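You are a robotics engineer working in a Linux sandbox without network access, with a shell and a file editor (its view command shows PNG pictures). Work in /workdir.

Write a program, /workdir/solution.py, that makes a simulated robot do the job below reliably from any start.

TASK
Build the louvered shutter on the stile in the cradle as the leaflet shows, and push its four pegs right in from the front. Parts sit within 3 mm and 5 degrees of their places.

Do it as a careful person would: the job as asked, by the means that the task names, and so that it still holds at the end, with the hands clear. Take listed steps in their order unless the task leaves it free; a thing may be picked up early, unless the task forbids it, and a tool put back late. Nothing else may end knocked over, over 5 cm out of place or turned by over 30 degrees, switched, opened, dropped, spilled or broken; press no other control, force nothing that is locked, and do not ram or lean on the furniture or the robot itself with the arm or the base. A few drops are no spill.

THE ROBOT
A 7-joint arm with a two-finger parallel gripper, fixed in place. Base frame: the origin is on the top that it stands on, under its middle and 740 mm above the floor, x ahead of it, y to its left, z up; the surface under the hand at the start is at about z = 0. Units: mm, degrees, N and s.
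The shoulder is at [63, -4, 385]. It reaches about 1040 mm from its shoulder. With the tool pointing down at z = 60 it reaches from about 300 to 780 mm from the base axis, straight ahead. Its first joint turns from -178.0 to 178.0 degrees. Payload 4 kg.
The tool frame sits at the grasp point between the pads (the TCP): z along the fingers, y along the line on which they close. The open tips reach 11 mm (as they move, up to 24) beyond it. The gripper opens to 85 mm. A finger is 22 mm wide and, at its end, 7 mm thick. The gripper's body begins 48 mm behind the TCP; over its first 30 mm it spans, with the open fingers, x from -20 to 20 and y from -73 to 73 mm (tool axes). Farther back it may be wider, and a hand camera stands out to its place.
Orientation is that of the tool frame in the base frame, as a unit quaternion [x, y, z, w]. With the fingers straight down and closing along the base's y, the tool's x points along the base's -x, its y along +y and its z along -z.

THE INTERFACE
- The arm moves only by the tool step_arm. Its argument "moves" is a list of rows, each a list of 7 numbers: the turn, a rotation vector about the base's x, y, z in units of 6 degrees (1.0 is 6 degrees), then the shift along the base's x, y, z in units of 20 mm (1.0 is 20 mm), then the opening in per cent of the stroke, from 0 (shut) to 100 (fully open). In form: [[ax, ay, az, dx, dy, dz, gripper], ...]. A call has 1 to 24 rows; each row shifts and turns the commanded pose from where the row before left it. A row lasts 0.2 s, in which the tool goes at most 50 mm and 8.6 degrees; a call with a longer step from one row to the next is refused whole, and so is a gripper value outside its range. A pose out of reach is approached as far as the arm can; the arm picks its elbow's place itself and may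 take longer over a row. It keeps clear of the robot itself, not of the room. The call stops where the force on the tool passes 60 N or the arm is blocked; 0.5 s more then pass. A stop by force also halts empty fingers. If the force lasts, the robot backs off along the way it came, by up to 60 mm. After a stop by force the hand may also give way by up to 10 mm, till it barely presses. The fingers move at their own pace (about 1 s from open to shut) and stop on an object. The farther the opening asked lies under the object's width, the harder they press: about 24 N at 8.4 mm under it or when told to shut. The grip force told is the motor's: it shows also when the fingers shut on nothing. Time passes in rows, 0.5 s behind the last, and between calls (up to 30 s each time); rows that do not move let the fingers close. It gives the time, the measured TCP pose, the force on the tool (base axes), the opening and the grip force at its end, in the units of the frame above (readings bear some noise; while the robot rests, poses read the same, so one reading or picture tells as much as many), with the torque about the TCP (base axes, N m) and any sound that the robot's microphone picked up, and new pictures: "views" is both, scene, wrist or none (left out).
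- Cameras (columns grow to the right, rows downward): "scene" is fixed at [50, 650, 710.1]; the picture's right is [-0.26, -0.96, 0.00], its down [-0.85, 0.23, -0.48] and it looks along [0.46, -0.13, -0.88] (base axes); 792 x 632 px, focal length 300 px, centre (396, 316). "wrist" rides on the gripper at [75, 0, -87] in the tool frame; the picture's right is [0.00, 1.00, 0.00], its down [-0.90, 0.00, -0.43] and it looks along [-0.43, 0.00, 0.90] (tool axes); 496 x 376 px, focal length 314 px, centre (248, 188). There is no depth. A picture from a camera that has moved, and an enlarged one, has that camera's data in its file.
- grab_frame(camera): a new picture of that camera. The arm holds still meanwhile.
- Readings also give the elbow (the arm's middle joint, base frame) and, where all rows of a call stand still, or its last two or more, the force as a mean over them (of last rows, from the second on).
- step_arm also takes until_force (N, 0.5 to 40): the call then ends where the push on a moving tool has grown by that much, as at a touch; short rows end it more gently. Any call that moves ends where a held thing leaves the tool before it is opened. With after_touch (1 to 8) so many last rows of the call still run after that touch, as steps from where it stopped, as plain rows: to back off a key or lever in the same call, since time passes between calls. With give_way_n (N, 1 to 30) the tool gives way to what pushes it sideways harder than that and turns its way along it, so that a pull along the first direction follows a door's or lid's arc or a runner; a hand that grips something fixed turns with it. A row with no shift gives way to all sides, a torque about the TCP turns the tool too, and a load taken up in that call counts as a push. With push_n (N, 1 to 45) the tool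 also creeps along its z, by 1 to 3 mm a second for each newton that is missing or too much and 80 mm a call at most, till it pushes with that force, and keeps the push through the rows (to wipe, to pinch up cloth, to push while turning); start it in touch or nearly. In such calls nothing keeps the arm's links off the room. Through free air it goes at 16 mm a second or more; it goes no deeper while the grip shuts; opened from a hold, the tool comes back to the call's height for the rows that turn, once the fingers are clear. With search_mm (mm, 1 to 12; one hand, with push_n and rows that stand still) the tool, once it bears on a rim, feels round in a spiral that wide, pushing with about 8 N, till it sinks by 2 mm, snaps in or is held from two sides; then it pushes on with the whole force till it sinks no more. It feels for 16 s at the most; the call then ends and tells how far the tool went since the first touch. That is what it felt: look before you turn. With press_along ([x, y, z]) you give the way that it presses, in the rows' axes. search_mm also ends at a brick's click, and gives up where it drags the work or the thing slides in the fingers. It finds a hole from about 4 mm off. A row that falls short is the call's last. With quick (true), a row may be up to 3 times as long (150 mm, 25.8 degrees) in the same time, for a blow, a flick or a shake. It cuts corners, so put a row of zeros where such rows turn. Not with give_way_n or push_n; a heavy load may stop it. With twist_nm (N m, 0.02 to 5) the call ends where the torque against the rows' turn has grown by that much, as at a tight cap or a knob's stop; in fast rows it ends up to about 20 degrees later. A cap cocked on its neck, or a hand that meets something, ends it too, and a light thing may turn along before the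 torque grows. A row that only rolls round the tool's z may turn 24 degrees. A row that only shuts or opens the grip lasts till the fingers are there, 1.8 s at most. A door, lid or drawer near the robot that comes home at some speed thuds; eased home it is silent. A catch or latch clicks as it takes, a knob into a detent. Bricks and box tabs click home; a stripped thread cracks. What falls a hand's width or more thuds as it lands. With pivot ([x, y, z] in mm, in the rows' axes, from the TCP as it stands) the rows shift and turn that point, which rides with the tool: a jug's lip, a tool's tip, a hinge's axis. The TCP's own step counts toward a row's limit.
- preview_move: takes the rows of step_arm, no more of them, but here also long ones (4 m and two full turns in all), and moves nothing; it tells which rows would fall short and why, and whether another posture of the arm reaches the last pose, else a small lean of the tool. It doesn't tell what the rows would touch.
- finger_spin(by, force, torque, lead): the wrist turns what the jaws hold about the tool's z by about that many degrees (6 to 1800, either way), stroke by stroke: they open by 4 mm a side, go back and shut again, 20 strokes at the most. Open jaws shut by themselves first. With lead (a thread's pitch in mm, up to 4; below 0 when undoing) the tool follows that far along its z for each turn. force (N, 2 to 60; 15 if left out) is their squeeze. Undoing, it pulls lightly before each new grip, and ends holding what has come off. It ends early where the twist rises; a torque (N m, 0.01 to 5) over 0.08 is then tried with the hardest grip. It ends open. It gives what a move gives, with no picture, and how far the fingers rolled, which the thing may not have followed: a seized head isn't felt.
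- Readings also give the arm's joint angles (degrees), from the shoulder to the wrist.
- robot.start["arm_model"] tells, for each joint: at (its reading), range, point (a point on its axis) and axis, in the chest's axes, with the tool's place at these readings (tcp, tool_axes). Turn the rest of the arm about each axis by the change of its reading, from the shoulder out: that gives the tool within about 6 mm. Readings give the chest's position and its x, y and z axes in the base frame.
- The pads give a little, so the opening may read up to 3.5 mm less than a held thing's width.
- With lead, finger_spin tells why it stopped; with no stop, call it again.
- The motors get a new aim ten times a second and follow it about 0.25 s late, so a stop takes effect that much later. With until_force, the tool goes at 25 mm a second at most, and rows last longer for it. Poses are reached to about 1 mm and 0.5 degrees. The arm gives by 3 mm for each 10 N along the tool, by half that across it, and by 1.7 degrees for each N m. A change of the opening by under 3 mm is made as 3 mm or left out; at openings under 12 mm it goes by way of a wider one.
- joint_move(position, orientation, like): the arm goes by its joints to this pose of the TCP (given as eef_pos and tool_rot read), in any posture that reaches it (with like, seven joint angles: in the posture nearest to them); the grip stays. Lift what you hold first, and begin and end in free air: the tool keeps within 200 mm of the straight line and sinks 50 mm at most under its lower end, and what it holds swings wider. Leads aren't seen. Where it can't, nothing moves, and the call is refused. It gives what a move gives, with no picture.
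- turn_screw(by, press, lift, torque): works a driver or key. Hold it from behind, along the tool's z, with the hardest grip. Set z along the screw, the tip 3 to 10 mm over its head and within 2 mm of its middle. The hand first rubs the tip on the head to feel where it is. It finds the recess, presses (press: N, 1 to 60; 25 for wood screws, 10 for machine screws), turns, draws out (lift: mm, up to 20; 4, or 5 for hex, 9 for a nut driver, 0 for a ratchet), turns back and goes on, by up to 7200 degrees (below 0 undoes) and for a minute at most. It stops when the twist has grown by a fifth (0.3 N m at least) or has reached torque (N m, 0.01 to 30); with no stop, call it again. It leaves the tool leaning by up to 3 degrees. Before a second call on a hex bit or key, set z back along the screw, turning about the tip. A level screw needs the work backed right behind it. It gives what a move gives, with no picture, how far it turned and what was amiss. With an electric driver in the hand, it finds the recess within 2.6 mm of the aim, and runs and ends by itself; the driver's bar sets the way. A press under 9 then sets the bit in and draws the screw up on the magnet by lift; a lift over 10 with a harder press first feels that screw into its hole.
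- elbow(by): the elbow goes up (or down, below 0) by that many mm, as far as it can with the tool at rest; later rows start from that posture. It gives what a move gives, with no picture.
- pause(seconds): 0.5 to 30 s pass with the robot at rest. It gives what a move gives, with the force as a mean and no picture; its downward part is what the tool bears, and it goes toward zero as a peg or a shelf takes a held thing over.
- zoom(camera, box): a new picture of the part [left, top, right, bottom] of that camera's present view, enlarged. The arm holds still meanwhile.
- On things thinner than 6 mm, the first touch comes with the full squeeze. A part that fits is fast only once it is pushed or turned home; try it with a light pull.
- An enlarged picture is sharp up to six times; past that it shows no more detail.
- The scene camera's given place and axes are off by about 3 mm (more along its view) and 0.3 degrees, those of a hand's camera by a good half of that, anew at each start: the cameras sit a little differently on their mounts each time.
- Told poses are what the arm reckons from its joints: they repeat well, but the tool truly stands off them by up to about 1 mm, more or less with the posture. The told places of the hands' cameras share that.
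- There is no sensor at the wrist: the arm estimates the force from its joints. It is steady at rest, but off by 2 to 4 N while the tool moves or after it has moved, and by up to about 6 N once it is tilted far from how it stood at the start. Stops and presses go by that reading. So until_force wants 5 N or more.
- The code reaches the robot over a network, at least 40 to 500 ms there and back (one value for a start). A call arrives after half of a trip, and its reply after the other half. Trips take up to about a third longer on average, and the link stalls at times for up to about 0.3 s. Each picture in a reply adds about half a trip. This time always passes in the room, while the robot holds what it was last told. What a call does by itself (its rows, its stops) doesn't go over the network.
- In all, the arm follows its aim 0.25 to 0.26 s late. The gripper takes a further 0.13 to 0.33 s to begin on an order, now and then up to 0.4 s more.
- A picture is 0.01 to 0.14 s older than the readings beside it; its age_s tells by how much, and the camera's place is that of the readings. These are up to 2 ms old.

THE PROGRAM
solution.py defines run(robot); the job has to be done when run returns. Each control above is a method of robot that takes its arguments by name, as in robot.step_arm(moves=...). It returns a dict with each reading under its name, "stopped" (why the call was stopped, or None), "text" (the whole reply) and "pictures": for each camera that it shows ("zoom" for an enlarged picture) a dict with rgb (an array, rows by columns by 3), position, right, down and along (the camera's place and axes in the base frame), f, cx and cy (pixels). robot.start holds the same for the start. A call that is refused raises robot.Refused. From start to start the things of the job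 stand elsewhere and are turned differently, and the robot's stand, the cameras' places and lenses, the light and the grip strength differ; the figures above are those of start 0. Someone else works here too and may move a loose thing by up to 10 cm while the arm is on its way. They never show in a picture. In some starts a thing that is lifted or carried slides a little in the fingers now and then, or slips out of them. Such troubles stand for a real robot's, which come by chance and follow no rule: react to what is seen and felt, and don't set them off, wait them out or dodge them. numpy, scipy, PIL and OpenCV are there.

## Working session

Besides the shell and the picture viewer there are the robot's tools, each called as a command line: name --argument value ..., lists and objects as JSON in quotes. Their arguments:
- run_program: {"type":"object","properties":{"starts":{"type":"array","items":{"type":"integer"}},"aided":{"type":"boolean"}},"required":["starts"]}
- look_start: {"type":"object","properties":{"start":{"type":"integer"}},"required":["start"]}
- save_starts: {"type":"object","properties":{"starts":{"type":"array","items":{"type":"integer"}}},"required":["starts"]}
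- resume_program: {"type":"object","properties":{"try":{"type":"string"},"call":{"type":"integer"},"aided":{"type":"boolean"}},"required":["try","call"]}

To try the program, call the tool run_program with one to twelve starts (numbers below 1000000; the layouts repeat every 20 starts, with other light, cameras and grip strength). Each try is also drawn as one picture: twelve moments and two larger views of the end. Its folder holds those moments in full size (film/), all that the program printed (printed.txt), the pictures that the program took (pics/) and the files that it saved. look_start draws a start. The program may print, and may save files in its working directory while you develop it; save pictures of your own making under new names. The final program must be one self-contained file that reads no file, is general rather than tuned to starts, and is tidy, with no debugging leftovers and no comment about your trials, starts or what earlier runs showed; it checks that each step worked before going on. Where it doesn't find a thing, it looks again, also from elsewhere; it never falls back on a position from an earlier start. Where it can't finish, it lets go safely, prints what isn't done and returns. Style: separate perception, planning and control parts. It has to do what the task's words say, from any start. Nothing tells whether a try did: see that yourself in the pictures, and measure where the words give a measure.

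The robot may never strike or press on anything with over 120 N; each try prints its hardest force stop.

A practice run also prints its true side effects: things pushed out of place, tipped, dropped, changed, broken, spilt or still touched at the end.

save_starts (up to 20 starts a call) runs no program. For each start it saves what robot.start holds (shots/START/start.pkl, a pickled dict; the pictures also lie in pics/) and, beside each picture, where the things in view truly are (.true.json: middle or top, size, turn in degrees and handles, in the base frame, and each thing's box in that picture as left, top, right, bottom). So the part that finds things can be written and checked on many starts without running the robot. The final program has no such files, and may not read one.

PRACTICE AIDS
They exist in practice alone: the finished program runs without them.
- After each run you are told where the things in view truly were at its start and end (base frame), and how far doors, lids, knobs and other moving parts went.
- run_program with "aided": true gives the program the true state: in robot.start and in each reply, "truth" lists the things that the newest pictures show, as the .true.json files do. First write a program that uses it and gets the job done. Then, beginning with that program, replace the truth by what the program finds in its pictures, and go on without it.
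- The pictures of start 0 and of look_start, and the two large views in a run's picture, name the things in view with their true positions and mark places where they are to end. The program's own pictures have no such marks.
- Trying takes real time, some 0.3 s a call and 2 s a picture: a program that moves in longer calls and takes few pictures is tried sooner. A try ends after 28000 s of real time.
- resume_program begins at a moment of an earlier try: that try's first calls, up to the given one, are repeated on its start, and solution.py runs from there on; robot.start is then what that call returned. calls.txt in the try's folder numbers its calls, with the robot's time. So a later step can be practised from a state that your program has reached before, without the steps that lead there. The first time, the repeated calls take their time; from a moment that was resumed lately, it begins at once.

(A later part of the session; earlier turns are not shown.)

run_program --starts '[52,38,39,40,42,43,46,49]'

```text
start 52: the program ran to its end; ended at 2573 s after 1043 calls; force stops 0; side effects: none; picture: runs/031_start52/film.png
truly, at the start (base frame, mm): upper shutter stile middle [314.0, -104.0, 18.0], turned -158.0 degrees; tenoned shutter rail middle [462.0, 698.0, 15.0], turned 83.0 degrees; tenoned shutter rail middle [446.0, 786.0, 15.0], turned 80.0 degrees; louver slat middle [351.0, 30.0, 9.0], turned 95.0 degrees; louver slat middle [463.0, 111.0, 15.0], turned 92.0 degrees; louver slat middle [462.0, 179.0, 15.0], turned 90.0 degrees; louver slat middle [452.0, 238.0, 15.0], turned 87.0 degrees; louver slat middle [447.0, 294.0, 15.0], turned 92.0 degrees; louver slat middle [452.0, 362.0, 15.0], turned 94.0 degrees; louver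 slat middle [464.0, 417.0, 15.0], turned 90.0 degrees; louver slat middle [446.0, 480.0, 15.0], turned 88.0 degrees; louver slat middle [482.0, 540.0, 15.0], turned 87.0 degrees; louver slat middle [463.0, 602.0, 15.0], turned 92.0 degrees; square walnut peg middle [226.0, 530.0, 8.0], turned -27.0 degrees; square walnut peg middle [341.0, 589.0, 8.0], turned 97.0 degrees; square walnut peg middle [251.0, 652.0, 8.0], turned 101.0 degrees
truly, at the end (base frame, mm): upper shutter stile middle [417.0, -28.0, 18.0], turned -1.0 degrees; tenoned shutter rail middle [315.0, 188.0, 116.0], turned -90.0 degrees; tenoned shutter rail middle [315.0, 532.0, 116.0], turned 90.0 degrees; louver slat middle [312.0, 256.0, 116.0], turned -55.0 degrees; louver slat middle [314.0, 288.0, 116.0], turned 125.0 degrees; louver slat middle [317.0, 492.0, 116.0], turned 125.0 degrees; louver slat middle [313.0, 315.0, 116.0], turned -55.0 degrees; louver slat middle [317.0, 347.0, 116.0], turned -55.0 degrees; louver slat middle [315.0, 229.0, 116.0], turned -55.0 degrees; louver slat middle [315.0, 375.0, 116.0], turned 125.0 degrees; louver slat middle [315.0, 403.0, 116.0], turned -55.0 degrees; louver slat middle [315.0, 432.0, 116.0], turned -55.0 degrees; louver slat middle [315.0, 462.0, 116.0], turned 125.0 degrees; square walnut peg middle [226.0, 530.0, 8.0], turned -27.0 degrees; square walnut peg middle [341.0, 589.0, 8.0], turned 97.0 degrees; square walnut peg middle [251.0, 652.0, 8.0], turned 101.0 degrees
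rail 1: the rail slipped out of the fingers (injected)
rail 1: the rail slipped out of the fingers (injected)
slat 6: the slat slipped out of the fingers (injected)
slat 8: the slat slipped out of the fingers
slat 9: the slat slipped out of the fingers (injected)
slat 9: the slat slipped out of the fingers
upper stile: the upper stile slipped out of the fingers (injected)
upper stile: the upper stile slipped out of the fingers (injected)
upper stile: the upper stile slipped out of the fingers (injected)
upper stile: the fingers missed the upper stile
upper stile: the fingers missed the upper stile
upper stile: the fingers missed the upper stile
upper stile: the fingers missed the upper stile
upper stile: the upper stile slipped out of the fingers
upper stile: the upper stile slipped out of the fingers (injected)
upper stile: the upper stile is not where it was
FAILED at upper stile
calls 1043 time 2572.0

start 38: the program ran to its end; ended at 979 s after 460 calls; force stops 0; side effects: shutter slat7 is still touched; picture: runs/031_start38/film.png
truly, at the start (base frame, mm): upper shutter stile middle [168.0, -366.0, 18.0], turned 140.0 degrees; tenoned shutter rail middle [749.0, 68.0, 15.0], turned 52.0 degrees; tenoned shutter rail middle [830.0, 203.0, 15.0], turned 70.0 degrees; louver slat middle [309.0, -382.0, 15.0], turned 44.0 degrees; louver slat middle [324.0, -316.0, 15.0], turned 48.0 degrees; louver slat middle [374.0, -272.0, 15.0], turned 51.0 degrees; louver slat middle [413.0, -218.0, 15.0], turned 49.0 degrees; louver slat middle [465.0, -194.0, 15.0], turned 43.0 degrees; louver slat middle [516.0, -154.0, 15.0], turned 41.0 degrees; louver slat middle [572.0, -108.0, 15.0], turned 49.0 degrees; louver slat middle [600.0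, -62.0, 15.0], turned 45.0 degrees; louver slat middle [647.0, -36.0, 15.0], turned 45.0 degrees; louver slat middle [705.0, 9.0, 15.0], turned 46.0 degrees; square walnut peg middle [571.0, 178.0, 8.0], turned 82.0 degrees; square walnut peg middle [482.0, 224.0, 8.0], turned -98.0 degrees; square walnut peg middle [601.0, 241.0, 8.0], turned 75.0 degrees
truly, at the end (base frame, mm): upper shutter stile middle [168.0, -366.0, 18.0], turned 140.0 degrees; tenoned shutter rail middle [528.0, 82.0, 116.0], turned 45.0 degrees; tenoned shutter rail middle [285.0, -161.0, 116.0], turned 45.0 degrees; louver slat middle [314.0, -132.0, 116.0], turned -100.0 degrees; louver slat middle [331.0, -111.0, 116.0], turned -100.0 degrees; louver slat middle [351.0, -90.0, 116.0], turned 80.0 degrees; louver slat middle [372.0, -69.0, 116.0], turned -100.0 degrees; louver slat middle [392.0, -49.0, 116.0], turned -100.0 degrees; louver slat middle [413.0, -28.0, 116.0], turned -100.0 degrees; louver slat middle [539.0, -225.0, 10.0], turned 115.0 degrees; louver slat middle [464.0, -108.0, 387.0], turned 80.0 degrees; louver slat middle [501.0, -161.0, 3.0], turned 123.0 degrees; louver slat middle [435.0, -8.0, 116.0], turned -100.0 degrees; square walnut peg middle [571.0, 178.0, 8.0], turned 82.0 degrees; square walnut peg middle [482.0, 224.0, 8.0], turned -98.0 degrees; square walnut peg middle [601.0, 241.0, 8.0], turned 75.0 degrees
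slat 2: the slat slipped out of the fingers (injected)
slat 6: the slat slipped out of the fingers (injected)
slat 8: the slat is not where it was
slat 8: the slat slipped out of the fingers
slat 8: the slat does not go in
slat 8: a pose is out of reach
slat 8: a pose is out of reach
slat 8: a pose is out of reach
slat 8: a pose is out of reach
slat 8: a pose is out of reach
slat 8: a pose is out of reach
slat 8: a pose is out of reach
FAILED at slat 8
letting go: the upper stile is not where it was
calls 460 time 978.4

start 39: the program ran to its end; ended at 1372 s after 650 calls; force stops 0; side effects: none; picture: runs/031_start39/film.png
truly, at the start (base frame, mm): upper shutter stile middle [48.0, -283.0, 18.0], turned 139.0 degrees; tenoned shutter rail middle [728.0, 118.0, 15.0], turned 44.0 degrees; tenoned shutter rail middle [786.0, 206.0, 15.0], turned 71.0 degrees; louver slat middle [254.0, -338.0, 15.0], turned 52.0 degrees; louver slat middle [316.0, -297.0, 15.0], turned 41.0 degrees; louver slat middle [342.0, -243.0, 15.0], turned 46.0 degrees; louver slat middle [380.0, -187.0, 15.0], turned 38.0 degrees; louver slat middle [444.0, -170.0, 15.0], turned 44.0 degrees; louver slat middle [467.0, -108.0, 15.0], turned 48.0 degrees; louver slat middle [512.0, -75.0, 15.0], turned 44.0 degrees; louver slat middle [561.0, -32.0, 15.0], turned 43.0 degrees; louver slat middle [596.0, 22.0, 15.0], turned 40.0 degrees; louver slat middle [683.0, 68.0, 15.0], turned 54.0 degrees; square walnut peg middle [567.0, 206.0, 8.0], turned 28.0 degrees; square walnut peg middle [451.0, 218.0, 8.0], turned 28.0 degrees; square walnut peg middle [614.0, 278.0, 8.0], turned 66.0 degrees
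truly, at the end (base frame, mm): upper shutter stile middle [48.0, -283.0, 18.0], turned 139.0 degrees; tenoned shutter rail middle [249.0, -126.0, 116.0], turned 45.0 degrees; tenoned shutter rail middle [492.0, 118.0, 116.0], turned 45.0 degrees; louver slat middle [279.0, -96.0, 116.0], turned -100.0 degrees; louver slat middle [299.0, -75.0, 116.0], turned -100.0 degrees; louver slat middle [316.0, -54.0, 116.0], turned -100.0 degrees; louver slat middle [365.0, -15.0, 116.0], turned -100.0 degrees; louver slat middle [341.0, -35.0, 116.0], turned -100.0 degrees; louver slat middle [385.0, 6.0, 116.0], turned 80.0 degrees; louver slat middle [402.0, 27.0, 116.0], turned -100.0 degrees; louver slat middle [418.0, 48.0, 116.0], turned -100.0 degrees; louver slat middle [440.0, 69.0, 116.0], turned 80.0 degrees; louver slat middle [200.0, -306.0, 16.0], turned -14.0 degrees; square walnut peg middle [567.0, 206.0, 8.0], turned 28.0 degrees; square walnut peg middle [451.0, 218.0, 8.0], turned 28.0 degrees; square walnut peg middle [614.0, 278.0, 8.0], turned 66.0 degrees
rail 2: the rail slipped out of the fingers (injected)
slat 10: the slat slipped out of the fingers (injected)
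slat 10: the slat is not where it was
slat 10: the fingers missed the slat
slat 10: no slat is to be seen
slat 10: no slat is to be seen
slat 10: no slat is to be seen
slat 10: no slat is to be seen
slat 10: no slat is to be seen
slat 10: no slat is to be seen
slat 10: no slat is to be seen
FAILED at slat 10
calls 650 time 1372.2

start 40: the program ran to its end; ended at 819 s after 337 calls; force stops 0; side effects: none; picture: runs/031_start40/film.png
truly, at the start (base frame, mm): upper shutter stile middle [213.0, -181.0, 18.0], turned -170.0 degrees; tenoned shutter rail middle [408.0, 538.0, 15.0], turned 112.0 degrees; tenoned shutter rail middle [399.0, 676.0, 15.0], turned 77.0 degrees; louver slat middle [396.0, -91.0, 15.0], turned 93.0 degrees; louver slat middle [429.0, -23.0, 15.0], turned 88.0 degrees; louver slat middle [418.0, 30.0, 15.0], turned 90.0 degrees; louver slat middle [420.0, 95.0, 15.0], turned 90.0 degrees; louver slat middle [396.0, 146.0, 15.0], turned 90.0 degrees; louver slat middle [399.0, 209.0, 15.0], turned 86.0 degrees; louver slat middle [410.0, 265.0, 15.0], turned 88.0 degrees; louver slat middle [405.0, 337.0, 15.0], turned 93.0 degrees; louver slat middle [418.0, 390.0, 15.0], turned 92.0 degrees; louver slat middle [418.0, 450.0, 15.0], turned 89.0 degrees; square walnut peg middle [277.0, 477.0, 8.0], turned -82.0 degrees; square walnut peg middle [253.0, 550.0, 8.0], turned 103.0 degrees; square walnut peg middle [236.0, 638.0, 8.0], turned 85.0 degrees
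truly, at the end (base frame, mm): upper shutter stile middle [213.0, -181.0, 18.0], turned -170.0 degrees; tenoned shutter rail middle [265.0, 38.0, 116.0], turned 90.0 degrees; tenoned shutter rail middle [265.0, 382.0, 116.0], turned -90.0 degrees; louver slat middle [396.0, -91.0, 15.0], turned 93.0 degrees; louver slat middle [429.0, -23.0, 15.0], turned 88.0 degrees; louver slat middle [418.0, 30.0, 15.0], turned 90.0 degrees; louver slat middle [420.0, 95.0, 15.0], turned 90.0 degrees; louver slat middle [397.0, 142.0, 15.0], turned 98.0 degrees; louver slat middle [394.0, 178.0, 15.0], turned 95.0 degrees; louver slat middle [410.0, 266.0, 15.0], turned 88.0 degrees; louver slat middle [405.0, 337.0, 15.0], turned 93.0 degrees; louver slat middle [418.0, 390.0, 15.0], turned 92.0 degrees; louver slat middle [418.0, 450.0, 15.0], turned 89.0 degrees; square walnut peg middle [277.0, 477.0, 8.0], turned -82.0 degrees; square walnut peg middle [253.0, 550.0, 8.0], turned 103.0 degrees; square walnut peg middle [236.0, 638.0, 8.0], turned 85.0 degrees
rail 1: the rail slipped out of the fingers (injected)
slat 1: the slat is not where it was
slat 1: the fingers missed the slat
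slat 1: no way to take the slat
slat 1: the fingers missed the slat
slat 1: the fingers missed the slat
slat 1: no way to take the slat
slat 1: no way to take the slat
slat 1: no way to take the slat
slat 1: no way to take the slat
slat 1: no way to take the slat
FAILED at slat 1
calls 337 time 818.6

start 42: the program ran to its end; ended at 2798 s after 1276 calls; force stops 0; side effects: none; picture: runs/031_start42/film.png
truly, at the start (base frame, mm): upper shutter stile middle [245.0, -168.0, 18.0], turned -174.0 degrees; tenoned shutter rail middle [474.0, 578.0, 15.0], turned 86.0 degrees; tenoned shutter rail middle [436.0, 670.0, 15.0], turned 91.0 degrees; louver slat middle [400.0, -74.0, 12.0], turned 100.0 degrees; louver slat middle [470.0, -7.0, 15.0], turned 89.0 degrees; louver slat middle [489.0, 86.0, 15.0], turned 91.0 degrees; louver slat middle [470.0, 144.0, 15.0], turned 89.0 degrees; louver slat middle [478.0, 201.0, 15.0], turned 90.0 degrees; louver slat middle [478.0, 262.0, 15.0], turned 96.0 degrees; louver slat middle [483.0, 328.0, 15.0], turned 89.0 degrees; louver slat middle [475.0, 384.0, 15.0], turned 87.0 degrees; louver slat middle [484.0, 446.0, 15.0], turned 88.0 degrees; louver slat middle [475.0, 514.0, 15.0], turned 88.0 degrees; square walnut peg middle [270.0, 517.0, 8.0], turned 134.0 degrees; square walnut peg middle [357.0, 519.0, 8.0], turned 71.0 degrees; square walnut peg middle [234.0, 576.0, 8.0], turned 66.0 degrees
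truly, at the end (base frame, mm): upper shutter stile middle [346.0, -24.0, 24.0], turned -155.0 degrees; tenoned shutter rail middle [315.0, 433.0, 116.0], turned 90.0 degrees; tenoned shutter rail middle [315.0, 89.0, 116.0], turned 90.0 degrees; louver slat middle [315.0, 159.0, 116.0], turned -55.0 degrees; louver slat middle [315.0, 130.0, 116.0], turned -55.0 degrees; louver slat middle [315.0, 188.0, 116.0], turned -55.0 degrees; louver slat middle [318.0, 219.0, 116.0], turned -55.0 degrees; louver slat middle [315.0, 246.0, 116.0], turned -55.0 degrees; louver slat middle [313.0, 273.0, 116.0], turned -55.0 degrees; louver slat middle [313.0, 302.0, 116.0], turned -55.0 degrees; louver slat middle [313.0, 331.0, 116.0], turned 125.0 degrees; louver slat middle [315.0, 391.0, 116.0], turned -55.0 degrees; louver slat middle [313.0, 360.0, 116.0], turned -55.0 degrees; square walnut peg middle [270.0, 517.0, 8.0], turned 134.0 degrees; square walnut peg middle [357.0, 519.0, 8.0], turned 71.0 degrees; square walnut peg middle [234.0, 576.0, 8.0], turned 66.0 degrees
slat 3: the slat slipped out of the fingers (injected)
slat 5: the slat slipped out of the fingers (injected)
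slat 7: the slat slipped out of the fingers
slat 8: the slat slipped out of the fingers
upper stile: the upper stile slipped out of the fingers (injected)
upper stile: the fingers missed the upper stile
upper stile: the fingers missed the upper stile
upper stile: the upper stile slipped out of the fingers (injected)
upper stile: the fingers missed the upper stile
upper stile: the upper stile slipped out of the fingers (injected)
upper stile: the upper stile slipped out of the fingers (injected)
upper stile: the upper stile slipped out of the fingers
upper stile: the fingers missed the upper stile
upper stile: the upper stile slipped out of the fingers (injected)
FAILED at upper stile
calls 1276 time 2797.4

start 43: the program ran to its end; ended at 1477 s after 743 calls; force stops 0; side effects: none; picture: runs/031_start43/film.png
truly, at the start (base frame, mm): upper shutter stile middle [178.0, -327.0, 18.0], turned 125.0 degrees; tenoned shutter rail middle [766.0, 123.0, 15.0], turned 53.0 degrees; tenoned shutter rail middle [856.0, 204.0, 15.0], turned 37.0 degrees; louver slat middle [323.0, -341.0, 15.0], turned 40.0 degrees; louver slat middle [331.0, -231.0, 12.0], turned 39.0 degrees; louver slat middle [435.0, -255.0, 15.0], turned 44.0 degrees; louver slat middle [466.0, -182.0, 15.0], turned 46.0 degrees; louver slat middle [508.0, -154.0, 15.0], turned 44.0 degrees; louver slat middle [536.0, -110.0, 15.0], turned 45.0 degrees; louver slat middle [593.0, -77.0, 15.0], turned 37.0 degrees; louver slat middle [637.0, -24.0, 15.0], turned 49.0 degrees; louver slat middle [690.0, 7.0, 15.0], turned 48.0 degrees; louver slat middle [706.0, 68.0, 15.0], turned 43.0 degrees; square walnut peg middle [635.0, 197.0, 8.0], turned 51.0 degrees; square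 walnut peg middle [580.0, 289.0, 8.0], turned 87.0 degrees; square walnut peg middle [649.0, 326.0, 8.0], turned 45.0 degrees
truly, at the end (base frame, mm): upper shutter stile middle [442.0, -3.0, 196.0], turned -135.0 degrees; tenoned shutter rail middle [320.0, -125.0, 116.0], turned 45.0 degrees; tenoned shutter rail middle [563.0, 119.0, 116.0], turned 45.0 degrees; louver slat middle [370.0, -75.0, 116.0], turned -100.0 degrees; louver slat middle [411.0, -34.0, 116.0], turned 80.0 degrees; louver slat middle [390.0, -54.0, 116.0], turned -100.0 degrees; louver slat middle [431.0, -14.0, 116.0], turned -100.0 degrees; louver slat middle [452.0, 7.0, 116.0], turned -100.0 degrees; louver slat middle [472.0, 28.0, 116.0], turned -100.0 degrees; louver slat middle [493.0, 48.0, 116.0], turned -100.0 degrees; louver slat middle [513.0, 68.0, 116.0], turned -100.0 degrees; louver slat middle [350.0, -95.0, 116.0], turned -100.0 degrees; louver slat middle [534.0, 89.0, 116.0], turned -100.0 degrees; square walnut peg middle [328.0, -132.0, 37.0], turned 45.0 degrees; square walnut peg middle [571.0, 111.0, 37.0], turned 45.0 degrees; square walnut peg middle [328.0, -132.0, 195.0], turned 45.0 degrees
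rail 2: the rail slipped out of the fingers (injected)
rail 2: the rail slipped out of the fingers (injected)
slat 4: the slat slipped out of the fingers (injected)
peg 2: the peg slipped out of the fingers (injected)
peg 2: the peg slipped out of the fingers (injected)
peg 4: the peg slipped out of the fingers (injected)
calls 743 time 1476.6

start 46: the program ran to its end; ended at 1563 s after 830 calls; force stops 0; side effects: none; picture: runs/031_start46/film.png
truly, at the start (base frame, mm): upper shutter stile middle [42.0, -305.0, 18.0], turned 135.0 degrees; tenoned shutter rail middle [760.0, 96.0, 15.0], turned 49.0 degrees; tenoned shutter rail middle [825.0, 172.0, 15.0], turned 53.0 degrees; louver slat middle [247.0, -385.0, 3.0], turned 43.0 degrees; louver slat middle [236.0, -288.0, 10.0], turned 44.0 degrees; louver slat middle [376.0, -293.0, 15.0], turned 45.0 degrees; louver slat middle [414.0, -243.0, 15.0], turned 41.0 degrees; louver slat middle [468.0, -175.0, 15.0], turned 42.0 degrees; louver slat middle [518.0, -142.0, 15.0], turned 47.0 degrees; louver slat middle [558.0, -99.0, 15.0], turned 46.0 degrees; louver slat middle [594.0, -51.0, 15.0], turned 50.0 degrees; louver slat middle [639.0, -12.0, 15.0], turned 43.0 degrees; louver slat middle [707.0, 40.0, 15.0], turned 57.0 degrees; square walnut peg middle [544.0, 196.0, 8.0], turned -115.0 degrees; square walnut peg middle [579.0, 251.0, 8.0], turned -87.0 degrees; square walnut peg middle [614.0, 197.0, 8.0], turned -120.0 degrees
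truly, at the end (base frame, mm): upper shutter stile middle [407.0, -39.0, 196.0], turned -135.0 degrees; tenoned shutter rail middle [528.0, 83.0, 116.0], turned 45.0 degrees; tenoned shutter rail middle [286.0, -160.0, 116.0], turned -135.0 degrees; louver slat middle [397.0, -49.0, 116.0], turned -100.0 degrees; louver slat middle [356.0, -90.0, 116.0], turned -100.0 degrees; louver slat middle [376.0, -70.0, 116.0], turned -100.0 degrees; louver slat middle [417.0, -28.0, 116.0], turned -100.0 degrees; louver slat middle [458.0, 12.0, 116.0], turned 80.0 degrees; louver slat middle [438.0, -8.0, 116.0], turned -100.0 degrees; louver slat middle [479.0, 33.0, 116.0], turned -100.0 degrees; louver slat middle [335.0, -110.0, 116.0], turned 80.0 degrees; louver slat middle [315.0, -131.0, 116.0], turned 80.0 degrees; louver slat middle [499.0, 54.0, 116.0], turned -100.0 degrees; square walnut peg middle [536.0, 76.0, 195.0], turned 135.0 degrees; square walnut peg middle [293.0, -167.0, 195.0], turned 45.0 degrees; square walnut peg middle [293.0, -168.0, 37.0], turned 45.0 degrees
rail 1: the rail slipped out of the fingers (injected)
slat 6: the slat slipped out of the fingers (injected)
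upper stile: the upper stile slipped out of the fingers
peg 2: the peg has shifted in the fingers
peg 2: the peg slipped out of the fingers (injected)
peg 4: the peg slipped out of the fingers (injected)
peg 4: the peg slipped out of the fingers
calls 830 time 1563.0

start 49: the program ran to its end; ended at 3063 s after 1374 calls; force stops 0; side effects: none; picture: runs/031_start49/film.png
truly, at the start (base frame, mm): upper shutter stile middle [289.0, -178.0, 18.0], turned -178.0 degrees; tenoned shutter rail middle [436.0, 596.0, 15.0], turned 96.0 degrees; tenoned shutter rail middle [474.0, 707.0, 15.0], turned 101.0 degrees; louver slat middle [437.0, -105.0, 3.0], turned 85.0 degrees; louver slat middle [405.0, 9.0, 13.0], turned 96.0 degrees; louver slat middle [450.0, 84.0, 15.0], turned 85.0 degrees; louver slat middle [453.0, 145.0, 15.0], turned 94.0 degrees; louver slat middle [453.0, 203.0, 15.0], turned 90.0 degrees; louver slat middle [459.0, 265.0, 15.0], turned 85.0 degrees; louver slat middle [468.0, 320.0, 15.0], turned 89.0 degrees; louver slat middle [472.0, 379.0, 15.0], turned 94.0 degrees; louver slat middle [480.0, 433.0, 15.0], turned 91.0 degrees; louver slat middle [455.0, 494.0, 15.0], turned 89.0 degrees; square walnut peg middle [214.0, 399.0, 8.0], turned 122.0 degrees; square walnut peg middle [322.0, 499.0, 8.0], turned 110.0 degrees; square walnut peg middle [264.0, 546.0, 8.0], turned 95.0 degrees
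truly, at the end (base frame, mm): upper shutter stile middle [358.0, -156.0, 15.0], turned 6.0 degrees; tenoned shutter rail middle [315.0, 432.0, 116.0], turned 90.0 degrees; tenoned shutter rail middle [315.0, 88.0, 116.0], turned 90.0 degrees; louver slat middle [315.0, 216.0, 116.0], turned -55.0 degrees; louver slat middle [311.0, 156.0, 116.0], turned -55.0 degrees; louver slat middle [315.0, 129.0, 116.0], turned -55.0 degrees; louver slat middle [315.0, 187.0, 116.0], turned -55.0 degrees; louver slat middle [312.0, 243.0, 116.0], turned -55.0 degrees; louver slat middle [315.0, 304.0, 116.0], turned 125.0 degrees; louver slat middle [315.0, 274.0, 116.0], turned -55.0 degrees; louver slat middle [313.0, 360.0, 116.0], turned 125.0 degrees; louver slat middle [314.0, 390.0, 116.0], turned -55.0 degrees; louver slat middle [312.0, 330.0, 116.0], turned 125.0 degrees; square walnut peg middle [214.0, 399.0, 8.0], turned 122.0 degrees; square walnut peg middle [322.0, 499.0, 8.0], turned 110.0 degrees; square walnut peg middle [264.0, 546.0, 8.0], turned 95.0 degrees
slat 3: the slat slipped out of the fingers (injected)
slat 3: the slat slipped out of the fingers (injected)
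slat 3: the slat slipped out of the fingers (injected)
slat 3: the slat slipped out of the fingers (injected)
slat 4: something is in the way of the fingers at the slat
slat 4: the slat slipped out of the fingers
slat 5: the slat slipped out of the fingers (injected)
slat 5: the slat slipped out of the fingers
slat 9: the slat slipped out of the fingers (injected)
slat 9: the slat slipped out of the fingers (injected)
upper stile: the upper stile slipped out of the fingers
upper stile: the upper stile slipped out of the fingers (injected)
upper stile: the upper stile slipped out of the fingers (injected)
upper stile: the upper stile slipped out of the fingers
upper stile: the upper stile slipped out of the fingers (injected)
upper stile: the upper stile slipped out of the fingers (injected)
upper stile: the upper stile slipped out of the fingers (injected)
upper stile: the upper stile slipped out of the fingers (injected)
upper stile: the upper stile slipped out of the fingers (injected)
upper stile: the upper stile slipped out of the fingers
FAILED at upper stile
calls 1374 time 3063.1
```

```bash
cd /workdir; for s in 52; do sed -n '/===== upper stile/,$p' runs/031_start$s/log.txt | grep -v "STOP\|fit built\|REFUSED\|survey" | cut -c1-190; done
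```

```text
[589 1452] ===== upper stile
[598 1472] fit lying upper stile [-0.66  0.27  0.  ] rv [ 0.    0.   -0.05] sup 0.98 end 1.00 n 422
[599 1475] feel -0.3 err [0.5 0.4 0.3] F [-2.1  1.1  0.8] T [0.11, -0.26, 0.47]
[600 1477] opening 0 -> 30.0 grip 22.6
[602 1482] INJECT upper stile at [-347.  -92.  258.]
[603 1485] SOUND heard: thud
[605 1488] opening 0 -> 0.0 grip 18.1
[605 1488] PRINT upper stile: the upper stile slipped out of the fingers (injected)
[623 1531] fit lying upper stile [-0.02 -0.01  0.03] rv [ 0.05  0.   -0.  ] sup 0.96 end 0.90 n 2237
[623 1531] stray upper stile [373. -68.  18.] 3 ('[373.63 -67.46  16.8 ] rv [-174.8    41.14   -0.33]', array([ 0.9 , -0.45,  0.  ]), array([ 0.01,  0.01, -1.  ]))
[623 1531] turnplan upper stile 2 [380.1  -79.63  23.  ] rv [128.18  18.01   8.56]
[634 1557] fit lying upper stile [-0.12 -0.15 -0.8 ] rv [0.16 0.09 0.08] sup 0.99 end 0.91 n 1265
[635 1560] feel -0.1 err [0.3 0.  0.3] F [-2.   0.9  1.4] T [0.04, -0.18, 0.23]
[636 1562] opening 0 -> 30.0 grip 21.7
[637 1564] INJECT upper stile at [-430.  -62.  130.]
[640 1568] opening 0 -> 0.0 grip 16.1
[640 1568] PRINT upper stile: the upper stile slipped out of the fingers (injected)
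[658 1613] fit lying upper stile [0.03 0.02 0.03] rv [-0.05 -0.01 -0.  ] sup 0.92 end 0.88 n 2145
[658 1613] stray upper stile [375. -62.  18.] 3 ('[375.13 -61.98  17.27] rv [ 44.6  174.24   0.03]', array([-0.88,  0.48, -0.  ]), array([ 0., -0., -1.]))
[658 1613] turnplan upper stile 2 [389.7  -11.32  23.  ] rv [129.18  -2.25  -1.07]
[671 1646] fit lying upper stile [-0.21 -0.19 -0.26] rv [ 0.44 -0.07  0.03] sup 1.00 end 0.95 n 1244
[672 1648] feel 0.2 err [ 0.4  0.4 -0.2] F [-2.6  1.   0.9] T [0.07, -0.4, 0.2]
[673 1650] opening 0 -> 30.0 grip 21.4
[678 1658] fit held upper stile [-0.28  0.82  0.07] rv [ 0.1  -0.27 -0.09] sup 0.98 end 1.00 n 431
[680 1663] feel -0.4 err [ 0.2  0.1 -0.3] F [-2.2  2.3 -1.1] T [0.07, -0.19, 0.74]
[681 1665] opening 38.0 -> 37.6 grip 0.0
[691 1688] fit lying upper stile [-0.02  0.15  0.01] rv [-0.09 -0.   -0.01] sup 0.83 end 0.78 n 1062
[691 1688] stray upper stile [390. -11.  18.] 3 ('[391.25   1.3   13.53] rv [  -3.24 -129.7   121.32]', array([-1.  ,  0.05,  0.01]), array([-0.06, -1.  , -0.07]))
[691 1688] turnplan upper stile 1 [389.7  -11.32  29.73] rv [  0.77  44.29 172.46]
[702 1717] fit lying upper stile [-0.74 -0.24  0.52] rv [-1.3   0.04  0.09] sup 1.00 end 0.99 n 405
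[703 1720] feel 0.3 err [ 0.5 -0.  -0.4] F [-2.1  1.  -0.2] T [-0.11, -0.26, 0.33]
[704 1722] opening 0 -> 36.4 grip 21.6
[709 1736] fit held upper stile [-0.05  1.33  0.01] rv [-0.38  0.35  0.01] sup 0.98 end 1.00 n 121
[711 1741] feel -0.1 err [ 0.3 -0.2  0.6] F [2.  1.6 0.1] T [-0.13, 0.16, 0.16]
[712 1742] opening 44.4 -> 44.9 grip 0.1
[722 1767] fit lying upper stile [-0.03  0.74 -0.29] rv [-0.55  0.02  0.05] sup 0.97 end 0.88 n 741
[722 1767] stray upper stile [390. -12.  18.] 3 ('[391.89  -9.25  13.37] rv [-89.21   5.05  -4.99]', array([ 0.99, -0.11, -0.  ]), array([0.11, 0.99, 0.01]))
[722 1767] turnplan upper stile 1 [389.7  -11.32  29.73] rv [-28.8    0.5   -1.96]
[733 1796] fit lying upper stile [-0.26  0.42  0.16] rv [0.87 0.05 0.19] sup 0.98 end 0.89 n 392
[734 1799] feel -0.8 err [ 0.2 -0.  -1. ] F [-0.4  1.8  1.3] T [0.02, 0.04, 0.43]
[735 1802] opening 0 -> 36.0 grip 21.7
[736 1803] INJECT upper stile at [-371.  -81.   72.]
[739 1808] opening 0 -> 0.0 grip 15.6
[739 1808] PRINT upper stile: the upper stile slipped out of the fingers (injected)
[757 1852] fit lying upper stile [ 0.08 -0.    0.06] rv [ 0.01  0.01 -0.  ] sup 0.59 end 0.40 n 429
[757 1852] stray upper stile [400.  68.  28.] 3 ('[397.52  65.98  30.8 ] rv [-15.34  -2.01  -6.09]', array([ 0.99, -0.1 ,  0.05]), array([-0.02,  0.27,  0.96]))
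[767 1877] fit lying upper stile [ 2.53  1.99 -2.42] rv [15.21 -0.17 -0.04] sup 0.72 end 0.54 n 283
[769 1882] feel -0.3 err [ 0.2 -0.2 -0.5] F [-3.   0.7  1.1] T [0.21, -0.41, 0.16]
[770 1883] opening 0 -> 36.0 grip 21.4
[771 1885] opening 44.0 -> 43.6 grip 0.1
[771 1885] PRINT upper stile: the fingers missed the upper stile
[789 1928] fit lying upper stile [ 0.15 -0.    0.12] rv [ 0.01 -0.    0.  ] sup 0.61 end 0.39 n 446
[789 1928] stray upper stile [400.  67.  28.] 3 ('[397.27  64.86  31.04] rv [-15.69  -2.16  -6.13]', array([ 0.99, -0.1 ,  0.05]), array([-0.02,  0.27,  0.96]))
[799 1962] fit lying upper stile [-2.45 -2.2  -2.6 ] rv [-15.57   0.01   0.12] sup 0.70 end 0.69 n 226
[801 1966] feel -0.9 err [ 0.2 -0.2 -0.9] F [-1.5  0.6  1.5] T [0.11, -0.19, 0.2]
[802 1968] opening 0 -> 36.0 grip 21.8
[803 1970] opening 44.0 -> 43.6 grip 0.0
[803 1970] PRINT upper stile: the fingers missed the upper stile
[821 2016] fit lying upper stile [ 0.16 -0.    0.15] rv [ 0.02 -0.03 -0.  ] sup 0.60 end 0.39 n 438
[821 2016] stray upper stile [399.  66.  28.] 3 ('[396.93  64.3   30.82] rv [-15.71  -2.2   -6.09]', array([ 0.99, -0.1 ,  0.05]), array([-0.02,  0.27,  0.96]))
[831 2049] fit lying upper stile [-2.72 -2.23 -2.38] rv [-15.58  -0.03   0.06] sup 0.75 end 0.70 n 252
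[833 2054] feel -0.4 err [ 0.1  0.1 -0.5] F [-0.2  2.1  2.1] T [0.01, 0.1, 0.28]
[834 2056] opening 0 -> 36.0 grip 21.4
[835 2058] opening 44.0 -> 44.9 grip 0.2
[835 2058] PRINT upper stile: the fingers missed the upper stile
[853 2104] fit lying upper stile [-0.08  0.    0.12] rv [-0.03  0.01 -0.  ] sup 0.60 end 0.37 n 436
[853 2104] stray upper stile [399.  66.  28.] 3 ('[396.75  63.57  31.3 ] rv [ -3.21  23.7  172.25]', array([-0.99,  0.1 , -0.05]), array([-0.02,  0.27,  0.96]))
[865 2133] fit lying upper stile [ 2.8   2.08 -2.92] rv [15.52 -0.03 -0.1 ] sup 0.65 end 0.56 n 284
[867 2138] feel -0.7 err [-0.2 -0.5 -0.2] F [-1.5  1.3  1.9] T [-0.01, -0.11, 0.36]
[868 2140] opening 0 -> 36.0 grip 21.8
[869 2142] opening 44.0 -> 43.6 grip 0.0
[869 2142] PRINT upper stile: the fingers missed the upper stile
[887 2184] fit lying upper stile [-0.22  0.36  0.29] rv [ 1.08 -0.05  0.29] sup 0.74 end 0.72 n 1010
[887 2184] stray upper stile [399.  64.  28.] 3 ('[400.68  63.42  23.89] rv [ -10.08 -128.72  123.21]', array([-0.99,  0.1 , -0.06]), array([-0.1 , -0.99, -0.05]))
[887 2184] turnplan upper stile 1 [ 373.75 -101.78   34.17] rv [28.7   3.02 11.75]
[894 2217] fit lying upper stile [-1.45  0.22 -0.1 ] rv [-1.07 -0.07 -0.5 ] sup 0.95 end 0.90 n 398
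[895 2220] feel -0.5 err [ 0.1 -0.1 -0.5] F [-4.1  1.7 -0.3] T [-0.08, -0.55, 0.4]
[896 2222] opening 0 -> 36.0 grip 22.1
[901 2230] fit held upper stile [0.01 0.59 0.43] rv [-0.21  0.25  0.21] sup 0.97 end 0.90 n 115
[903 2234] feel -0.4 err [ 0.  -0.2 -0.6] F [-4.3  1.  -0.8] T [0.35, -0.15, 0.72]
[904 2236] opening 44.0 -> 43.6 grip 0.1
[914 2260] fit lying upper stile [ 0.   -0.    0.06] rv [-0.47  0.    0.  ] sup 0.91 end 0.90 n 1230
[914 2260] stray upper stile [ 374. -102.   18.] 3 ('[ 378.6  -117.01   13.9 ] rv [89.96 11.54 11.21]', array([ 0.97,  0.25, -0.  ]), array([ 0.25, -0.97, -0.01]))
[914 2260] turnplan upper stile 3 [ 373.75 -101.78   29.73] rv [28.7   3.02 11.75]
[921 2280] fit lying upper stile [-0.93 -0.11  0.06] rv [-1.42  0.04 -0.07] sup 1.00 end 1.00 n 407
[922 2283] feel 0.0 err [ 0.1 -0.2 -0.4] F [-2.2  1.1  1.2] T [0.27, -0.39, 0.44]
[923 2285] opening 0 -> 36.0 grip 21.9
[925 2288] PRINT upper stile: the upper stile slipped out of the fingers
[943 2332] fit lying upper stile [0.26 0.08 0.01] rv [ 0.06 -0.    0.04] sup 0.89 end 0.88 n 1175
[943 2332] stray upper stile [ 376. -101.   18.] 3 ('[ 376.67 -101.53   13.71] rv [ -19.3   117.92 -116.86]', array([-0.95, -0.32,  0.  ]), array([ 0.32, -0.95, -0.01]))
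[943 2332] turnplan upper stile 1 [ 373.75 -101.78   29.73] rv [28.7   3.02 11.75]
[950 2351] fit lying upper stile [-0.83  0.3  -0.24] rv [0.14 0.04 0.01] sup 1.00 end 1.00 n 409
[951 2354] feel 0.2 err [ 0.7  0.2 -0.3] F [-2.5  2.  -0.7] T [0.02, -0.16, 0.46]
[952 2355] opening 0 -> 36.0 grip 22.1
[958 2366] fit held upper stile [-0.02 -4.89  0.26] rv [ 0.31 -0.34 -0.28] sup 0.96 end 1.00 n 120
[960 2371] feel 0.5 err [ 0.1  0.3 -0.1] F [-3.8  1.6 -0.2] T [0.27, -0.3, 0.67]
[961 2372] opening 44.0 -> 43.9 grip 0.1
[971 2397] fit lying upper stile [-0.16 -0.06  0.01] rv [-0.06  0.    0.02] sup 0.91 end 0.88 n 1193
[971 2397] stray upper stile [ 374. -102.   18.] 3 ('[ 375.88 -106.78   13.74] rv [90.25  9.88  9.51]', array([ 0.98,  0.21, -0.  ]), array([ 0.21, -0.98, -0.01]))
[971 2397] turnplan upper stile 3 [ 373.75 -101.78   29.73] rv [28.7   3.02 11.75]
[978 2417] fit lying upper stile [-0.92  0.16  0.45] rv [-2.28  0.04  0.06] sup 1.00 end 1.00 n 397
[979 2420] feel -0.2 err [-0.4 -0.3 -0.4] F [-1.4  1.8  1.7] T [0.02, -0.2, 0.44]
[980 2422] opening 0 -> 36.0 grip 21.2
[986 2432] fit held upper stile [-0.04 -0.72  0.6 ] rv [ 0.54 -0.06 -0.19] sup 0.93 end 1.00 n 115
[988 2437] feel -0.2 err [ 0.1 -0.1 -0.6] F [-3.6  3.4 -0.1] T [0.21, -0.16, 0.96]
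[989 2439] opening 44.0 -> 43.9 grip 0.0
[999 2462] fit lying upper stile [-0.   -0.02  0.01] rv [-0.03  0.    0.  ] sup 0.88 end 0.81 n 1169
[999 2462] stray upper stile [ 374. -102.   18.] 3 ('[ 376.76 -110.2    14.14] rv [89.93 10.01  9.7 ]', array([ 0.98,  0.22, -0.  ]), array([ 0.22, -0.98, -0.01]))
[999 2462] turnplan upper stile 3 [ 373.75 -101.78   29.73] rv [28.7   3.02 11.75]
[1006 2482] fit lying upper stile [-1.16 -0.35  0.27] rv [-1.61  0.02 -0.01] sup 1.00 end 1.00 n 406
[1007 2486] feel -0.0 err [-0.3  0.5 -0.4] F [-1.9  1.3  0.6] T [0.1, -0.24, 0.45]
[1008 2488] opening 0 -> 36.0 grip 21.5
[1011 2494] INJECT upper stile at [-343. -110.  106.]
[1014 2499] opening 0 -> 0.0 grip 17.6
[1014 2499] PRINT upper stile: the upper stile slipped out of the fingers (injected)
[1032 2545] fit lying upper stile [ 0.   -0.    0.01] rv [ 0.01  0.   -0.  ] sup 0.75 end 0.12 n 1749
[1032 2545] stray upper stile [454. -30.  18.] 3 ('[446.27 -29.85  16.61] rv [-179.71    1.68    0.03]', array([ 1.  , -0.02, -0.  ]), array([-0.,  0., -1.]))
[1032 2545] turnplan upper stile 2 [389.7  -11.32  23.  ] rv [129.18  -2.25  -1.07]
[1040 2566] fit lying upper stile [ 0.32  0.06 -1.05] rv [0.31 0.18 0.09] sup 0.77 end 0.19 n 902
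[1040 2566] PRINT upper stile: the upper stile is not where it was
[1040 2566] PRINT FAILED at upper stile
[1043 2572] PRINT calls 1043 time 2572.0
```

```bash
cd /workdir && sed -n '/===== slat 8/,$p' runs/031_start38/log.txt | grep -v "STOP\|REFUSED" | cut -c1-200 | head -50; echo; sed -n '/===== slat 10/,$p' runs/031_start39/log.txt | grep -v "STOP\|REFUSED" | cut -c1-200 | head -36
```

```text
[331 699] ===== slat 8
[334 705] fit lying slat [ 0. -0.  0.] rv [-0. -0.  0.] sup 0.00 end 0.00 n 0
[334 705] PRINT slat 8: the slat is not where it was
[352 748] fit lying slat [-0.06 -0.34 -0.27] rv [ 0.73  0.47 -0.39] sup 0.75 end 0.74 n 255
[352 748] stray slat [ 533. -215.   12.] 3 ('[ 499.03 -160.12    6.46] rv [   4.65  -16.44 -147.34]', array([-0.85, -0.53,  0.  ]), array([-0.12,  0.19,  0.98]))
[358 769] fit lying slat [ 0.1   0.29 -1.23] rv [ 1.23 -0.02  0.24] sup 0.65 end 0.72 n 231
[358 769] stray slat [ 499. -160.    3.] 3 ('[ 533.37 -214.36   11.77] rv [  -9.     10.1  -160.41]', array([-0.94, -0.33,  0.09]), array([ 0.13, -0.1 ,  0.99]))
[364 785] fit lying slat [-0.08 -0.    0.23] rv [ 0.21  0.06 -0.09] sup 0.50 end 0.63 n 138
[364 785] stray slat [ 559. -169.   45.] 3 ('[ 522.61 -188.12   15.76] rv [  11.23  -22.28 -151.31]', array([-0.88, -0.46, -0.07]), array([-0.2 ,  0.24,  0.95]))
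[364 785] survey [('slat', [499.0, -160.0, 6.0]), ('slat', [533.0, -214.0, 12.0]), ('slat', [523.0, -188.0, 16.0])] missing []
[367 795] fit lying slat [-0.52 -3.    0.56] rv [-0.77 -0.18 -7.27] sup 0.71 end 0.86 n 55
[369 799] feel -0.4 err [0.4 0.5 0.2] F [-1.6  0.2 -0.6] T [0.0, -0.17, -0.01]
[370 800] opening 0 -> 32.0 grip 34.8
[376 808] fit held slat [ 0.16 -0.18 -0.25] rv [-0.55 -0.27  0.37] sup 0.88 end 0.95 n 43
[376 808] fit built upper stile [ 0.23 -0.33  0.  ] rv [ 0.    0.   -0.05] sup 0.97 end 0.98 n 111
[378 811] feel 0.7 err [0.2 0.2 1. ] F [-1.6  1.6  2.6] T [-0.27, 0.04, 0.11]
[379 812] opening 40.0 -> 40.4 grip 0.0
[384 820] fit lying slat [ 1.15 -1.24  0.  ] rv [ 0.    0.   -0.22] sup 0.82 end 0.51 n 101
[385 822] feel -0.2 err [ 0.1 -0.3  0.4] F [-0.9 -1.4  0.4] T [-0.03, 0.04, 0.24]
[386 824] opening 0 -> 32.0 grip 34.8
[387 825] PRINT slat 8: the slat slipped out of the fingers
[406 869] fit lying slat [ 0.43 -0.41 -2.75] rv [11.35  0.06 -0.07] sup 0.79 end 0.94 n 279
[406 869] stray slat [ 168. -370.   39.] 3 ('[ 166.75 -370.07   39.  ] rv [  -0.     -0.   -130.95]', array([-0.66, -0.76,  0.  ]), array([0., 0., 1.]))
[413 886] fit lying slat [ 0.27 -0.43 -2.89] rv [-11.86  -0.02  -0.04] sup 0.84 end 0.78 n 293
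[413 886] stray slat [ 501. -162.    3.] 3 ('[ 539.32 -225.27    9.68] rv [ 8.3   5.19 25.44]', array([ 0.9 ,  0.43, -0.06]), array([ 0.12, -0.12,  0.99]))
[413 886] survey [('slat', [499.0, -160.0, 6.0]), ('slat', [167.0, -370.0, 39.0]), ('slat', [539.0, -225.0, 10.0])] missing []
[417 899] fit lying slat [-1.01 -0.77  0.  ] rv [ 0.    0.   -0.01] sup 1.00 end 1.00 n 123
[418 902] feel -0.5 err [-0.1 -0.6 -0.2] F [-1.4 -1.2  1. ] T [-0.27, -0.05, 0.23]
[419 903] opening 0 -> 32.0 grip 34.7
[425 917] fit held slat [  3.79  -1.03 -17.  ] rv [-0.59 11.52 -0.28] sup 0.76 end 0.30 n 50
[425 917] fit built lower stile [0.17 0.48 0.27] rv [-0.    0.   -0.04] sup 0.99 end 1.00 n 140
[429 924] feel 10.8 err [ 1.1  0.6 11.7] F [-1.5  1.   0.4] T [-0.18, 0.07, 0.18]
[432 926] fit held slat [-2.76 -0.25  0.6 ] rv [-0.16 -0.4  -0.1 ] sup 0.80 end 0.30 n 56
[432 926] fit built lower stile [-0.06 -0.25  0.49] rv [-0.   -0.    0.06] sup 0.97 end 1.00 n 85
[436 932] feel 13.3 err [ 0.9  0.5 13.3] F [-1.4 -0.6 -0.5] T [-0.02, 0.02, 0.0]
[439 934] fit held slat [2.67 0.32 0.09] rv [-0.29 -0.07  0.09] sup 0.81 end 0.35 n 58
[439 934] fit built lower stile [ 0.28 -0.38  0.57] rv [-0.   -0.    0.08] sup 0.96 end 1.00 n 85
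[443 940] feel 10.0 err [ 1.1 -0.2 10. ] F [-1.1 -0.1 -0.5] T [-0.02, -0.12, -0.04]
[444 941] PRINT slat 8: the slat does not go in
[445 942] PRINT slat 8: a pose is out of reach
[446 943] PRINT slat 8: a pose is out of reach
[447 944] PRINT slat 8: a pose is out of reach
[448 945] PRINT slat 8: a pose is out of reach
[449 947] PRINT slat 8: a pose is out of reach
[450 948] PRINT slat 8: a pose is out of reach
[451 949] PRINT slat 8: a pose is out of reach
[451 949] PRINT FAILED at slat 8
[455 963] fit held slat [ 0.56  0.03 -0.75] rv [-0.63  1.6   0.03] sup 0.86 end 0.65 n 80
[455 963] fit built upper stile [0. 0. 0.] rv [0. 0. 0.] sup 0.00 end 0.00 n 0
[455 963] PRINT letting go: the upper stile is not where it was

[363 757] ===== slat 10
[367 764] fit lying slat [ 1.31 -0.19 -0.  ] rv [ 0.    0.   -0.04] sup 0.85 end 0.60 n 104
[368 767] feel -0.3 err [ 0.4  0.2 -0.4] F [-0.5  0.2  0.6] T [0.04, -0.19, 0.07]
[369 768] opening 0 -> 32.0 grip 26.7
[375 778] fit held slat [-0.61  1.3   0.24] rv [-0.01 -1.01  0.17] sup 1.00 end 1.00 n 51
[375 778] fit built upper stile [ 0.38 -0.72 -0.46] rv [0.   0.   0.01] sup 0.97 end 0.93 n 73
[377 782] feel -0.7 err [ 0.4  0.  -0.2] F [-0.6 -0.3  2.4] T [0.2, -0.16, 0.25]
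[378 783] opening 40.0 -> 40.8 grip 0.0
[384 798] fit lying slat [-0.46 -1.58  0.  ] rv [ 0.    0.   -0.06] sup 0.98 end 0.96 n 121
[385 801] feel 0.3 err [ 0.6  0.2 -0.3] F [ 1.  -1.5  1.7] T [0.13, 0.27, 0.3]
[386 803] opening 0 -> 32.0 grip 26.5
[388 805] INJECT slat at [-356. -144.  106.]
[391 811] opening 0 -> 0.0 grip 22.0
[391 811] PRINT slat 10: the slat slipped out of the fingers (injected)
[408 853] fit lying slat [ 0.1   0.19 -0.57] rv [ 8.35 -0.19 -0.05] sup 0.71 end 0.81 n 243
[408 853] stray slat [ 199. -306.    9.] 3 ('[ 199.02 -306.05    9.01] rv [-16.76 -15.01  82.74]', array([ 0.11,  0.99, -0.  ]), array([-0.35,  0.04,  0.94]))
[408 853] survey [('slat', [199.0, -306.0, 9.0])] missing []
[411 862] fit lying slat [1.2  0.73 0.25] rv [ 0.    0.03 -0.09] sup 0.49 end 0.53 n 55
[411 862] PRINT slat 10: the slat is not where it was
[429 902] fit lying slat [ 0.08  0.16 -1.04] rv [ 8.37 -0.08  0.01] sup 0.69 end 0.74 n 234
[429 902] stray slat [ 199. -307.    9.] 3 ('[ 199.1  -306.18    9.02] rv [-16.76 -15.01  82.73]', array([ 0.11,  0.99, -0.  ]), array([-0.35,  0.04,  0.94]))
[429 902] survey [('slat', [199.0, -306.0, 9.0])] missing []
[432 911] fit lying slat [-1.3  -0.66  0.22] rv [-0.    0.09  0.32] sup 0.61 end 0.57 n 53
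[433 914] feel -0.4 err [ 0.7 -0.7 -0.4] F [-0.5 -0.7  0.5] T [0.11, -0.02, 0.04]
[434 916] opening 0 -> 6.0 grip 25.7
[435 918] opening 40.0 -> 40.0 grip 0.2
[435 918] PRINT slat 10: the fingers missed the slat
[453 959] stray slat [384. -31.  41.] 3 None
[467 981] survey [] missing ['slat']
[467 981] PRINT slat 10: no slat is to be seen
[485 1028] stray slat [382. -33.  40.] 3 None
[499 1050] survey [] missing ['slat']
[499 1050] PRINT slat 10: no slat is to be seen
[517 1097] stray slat [389. -27.  32.] 3 None
[526 1111] travel [613.  61. 453.] err [-0.7 -1.2  0.5] q [ 7 19  2 78 -1 63  1]
[531 1119] survey [] missing ['slat']
```

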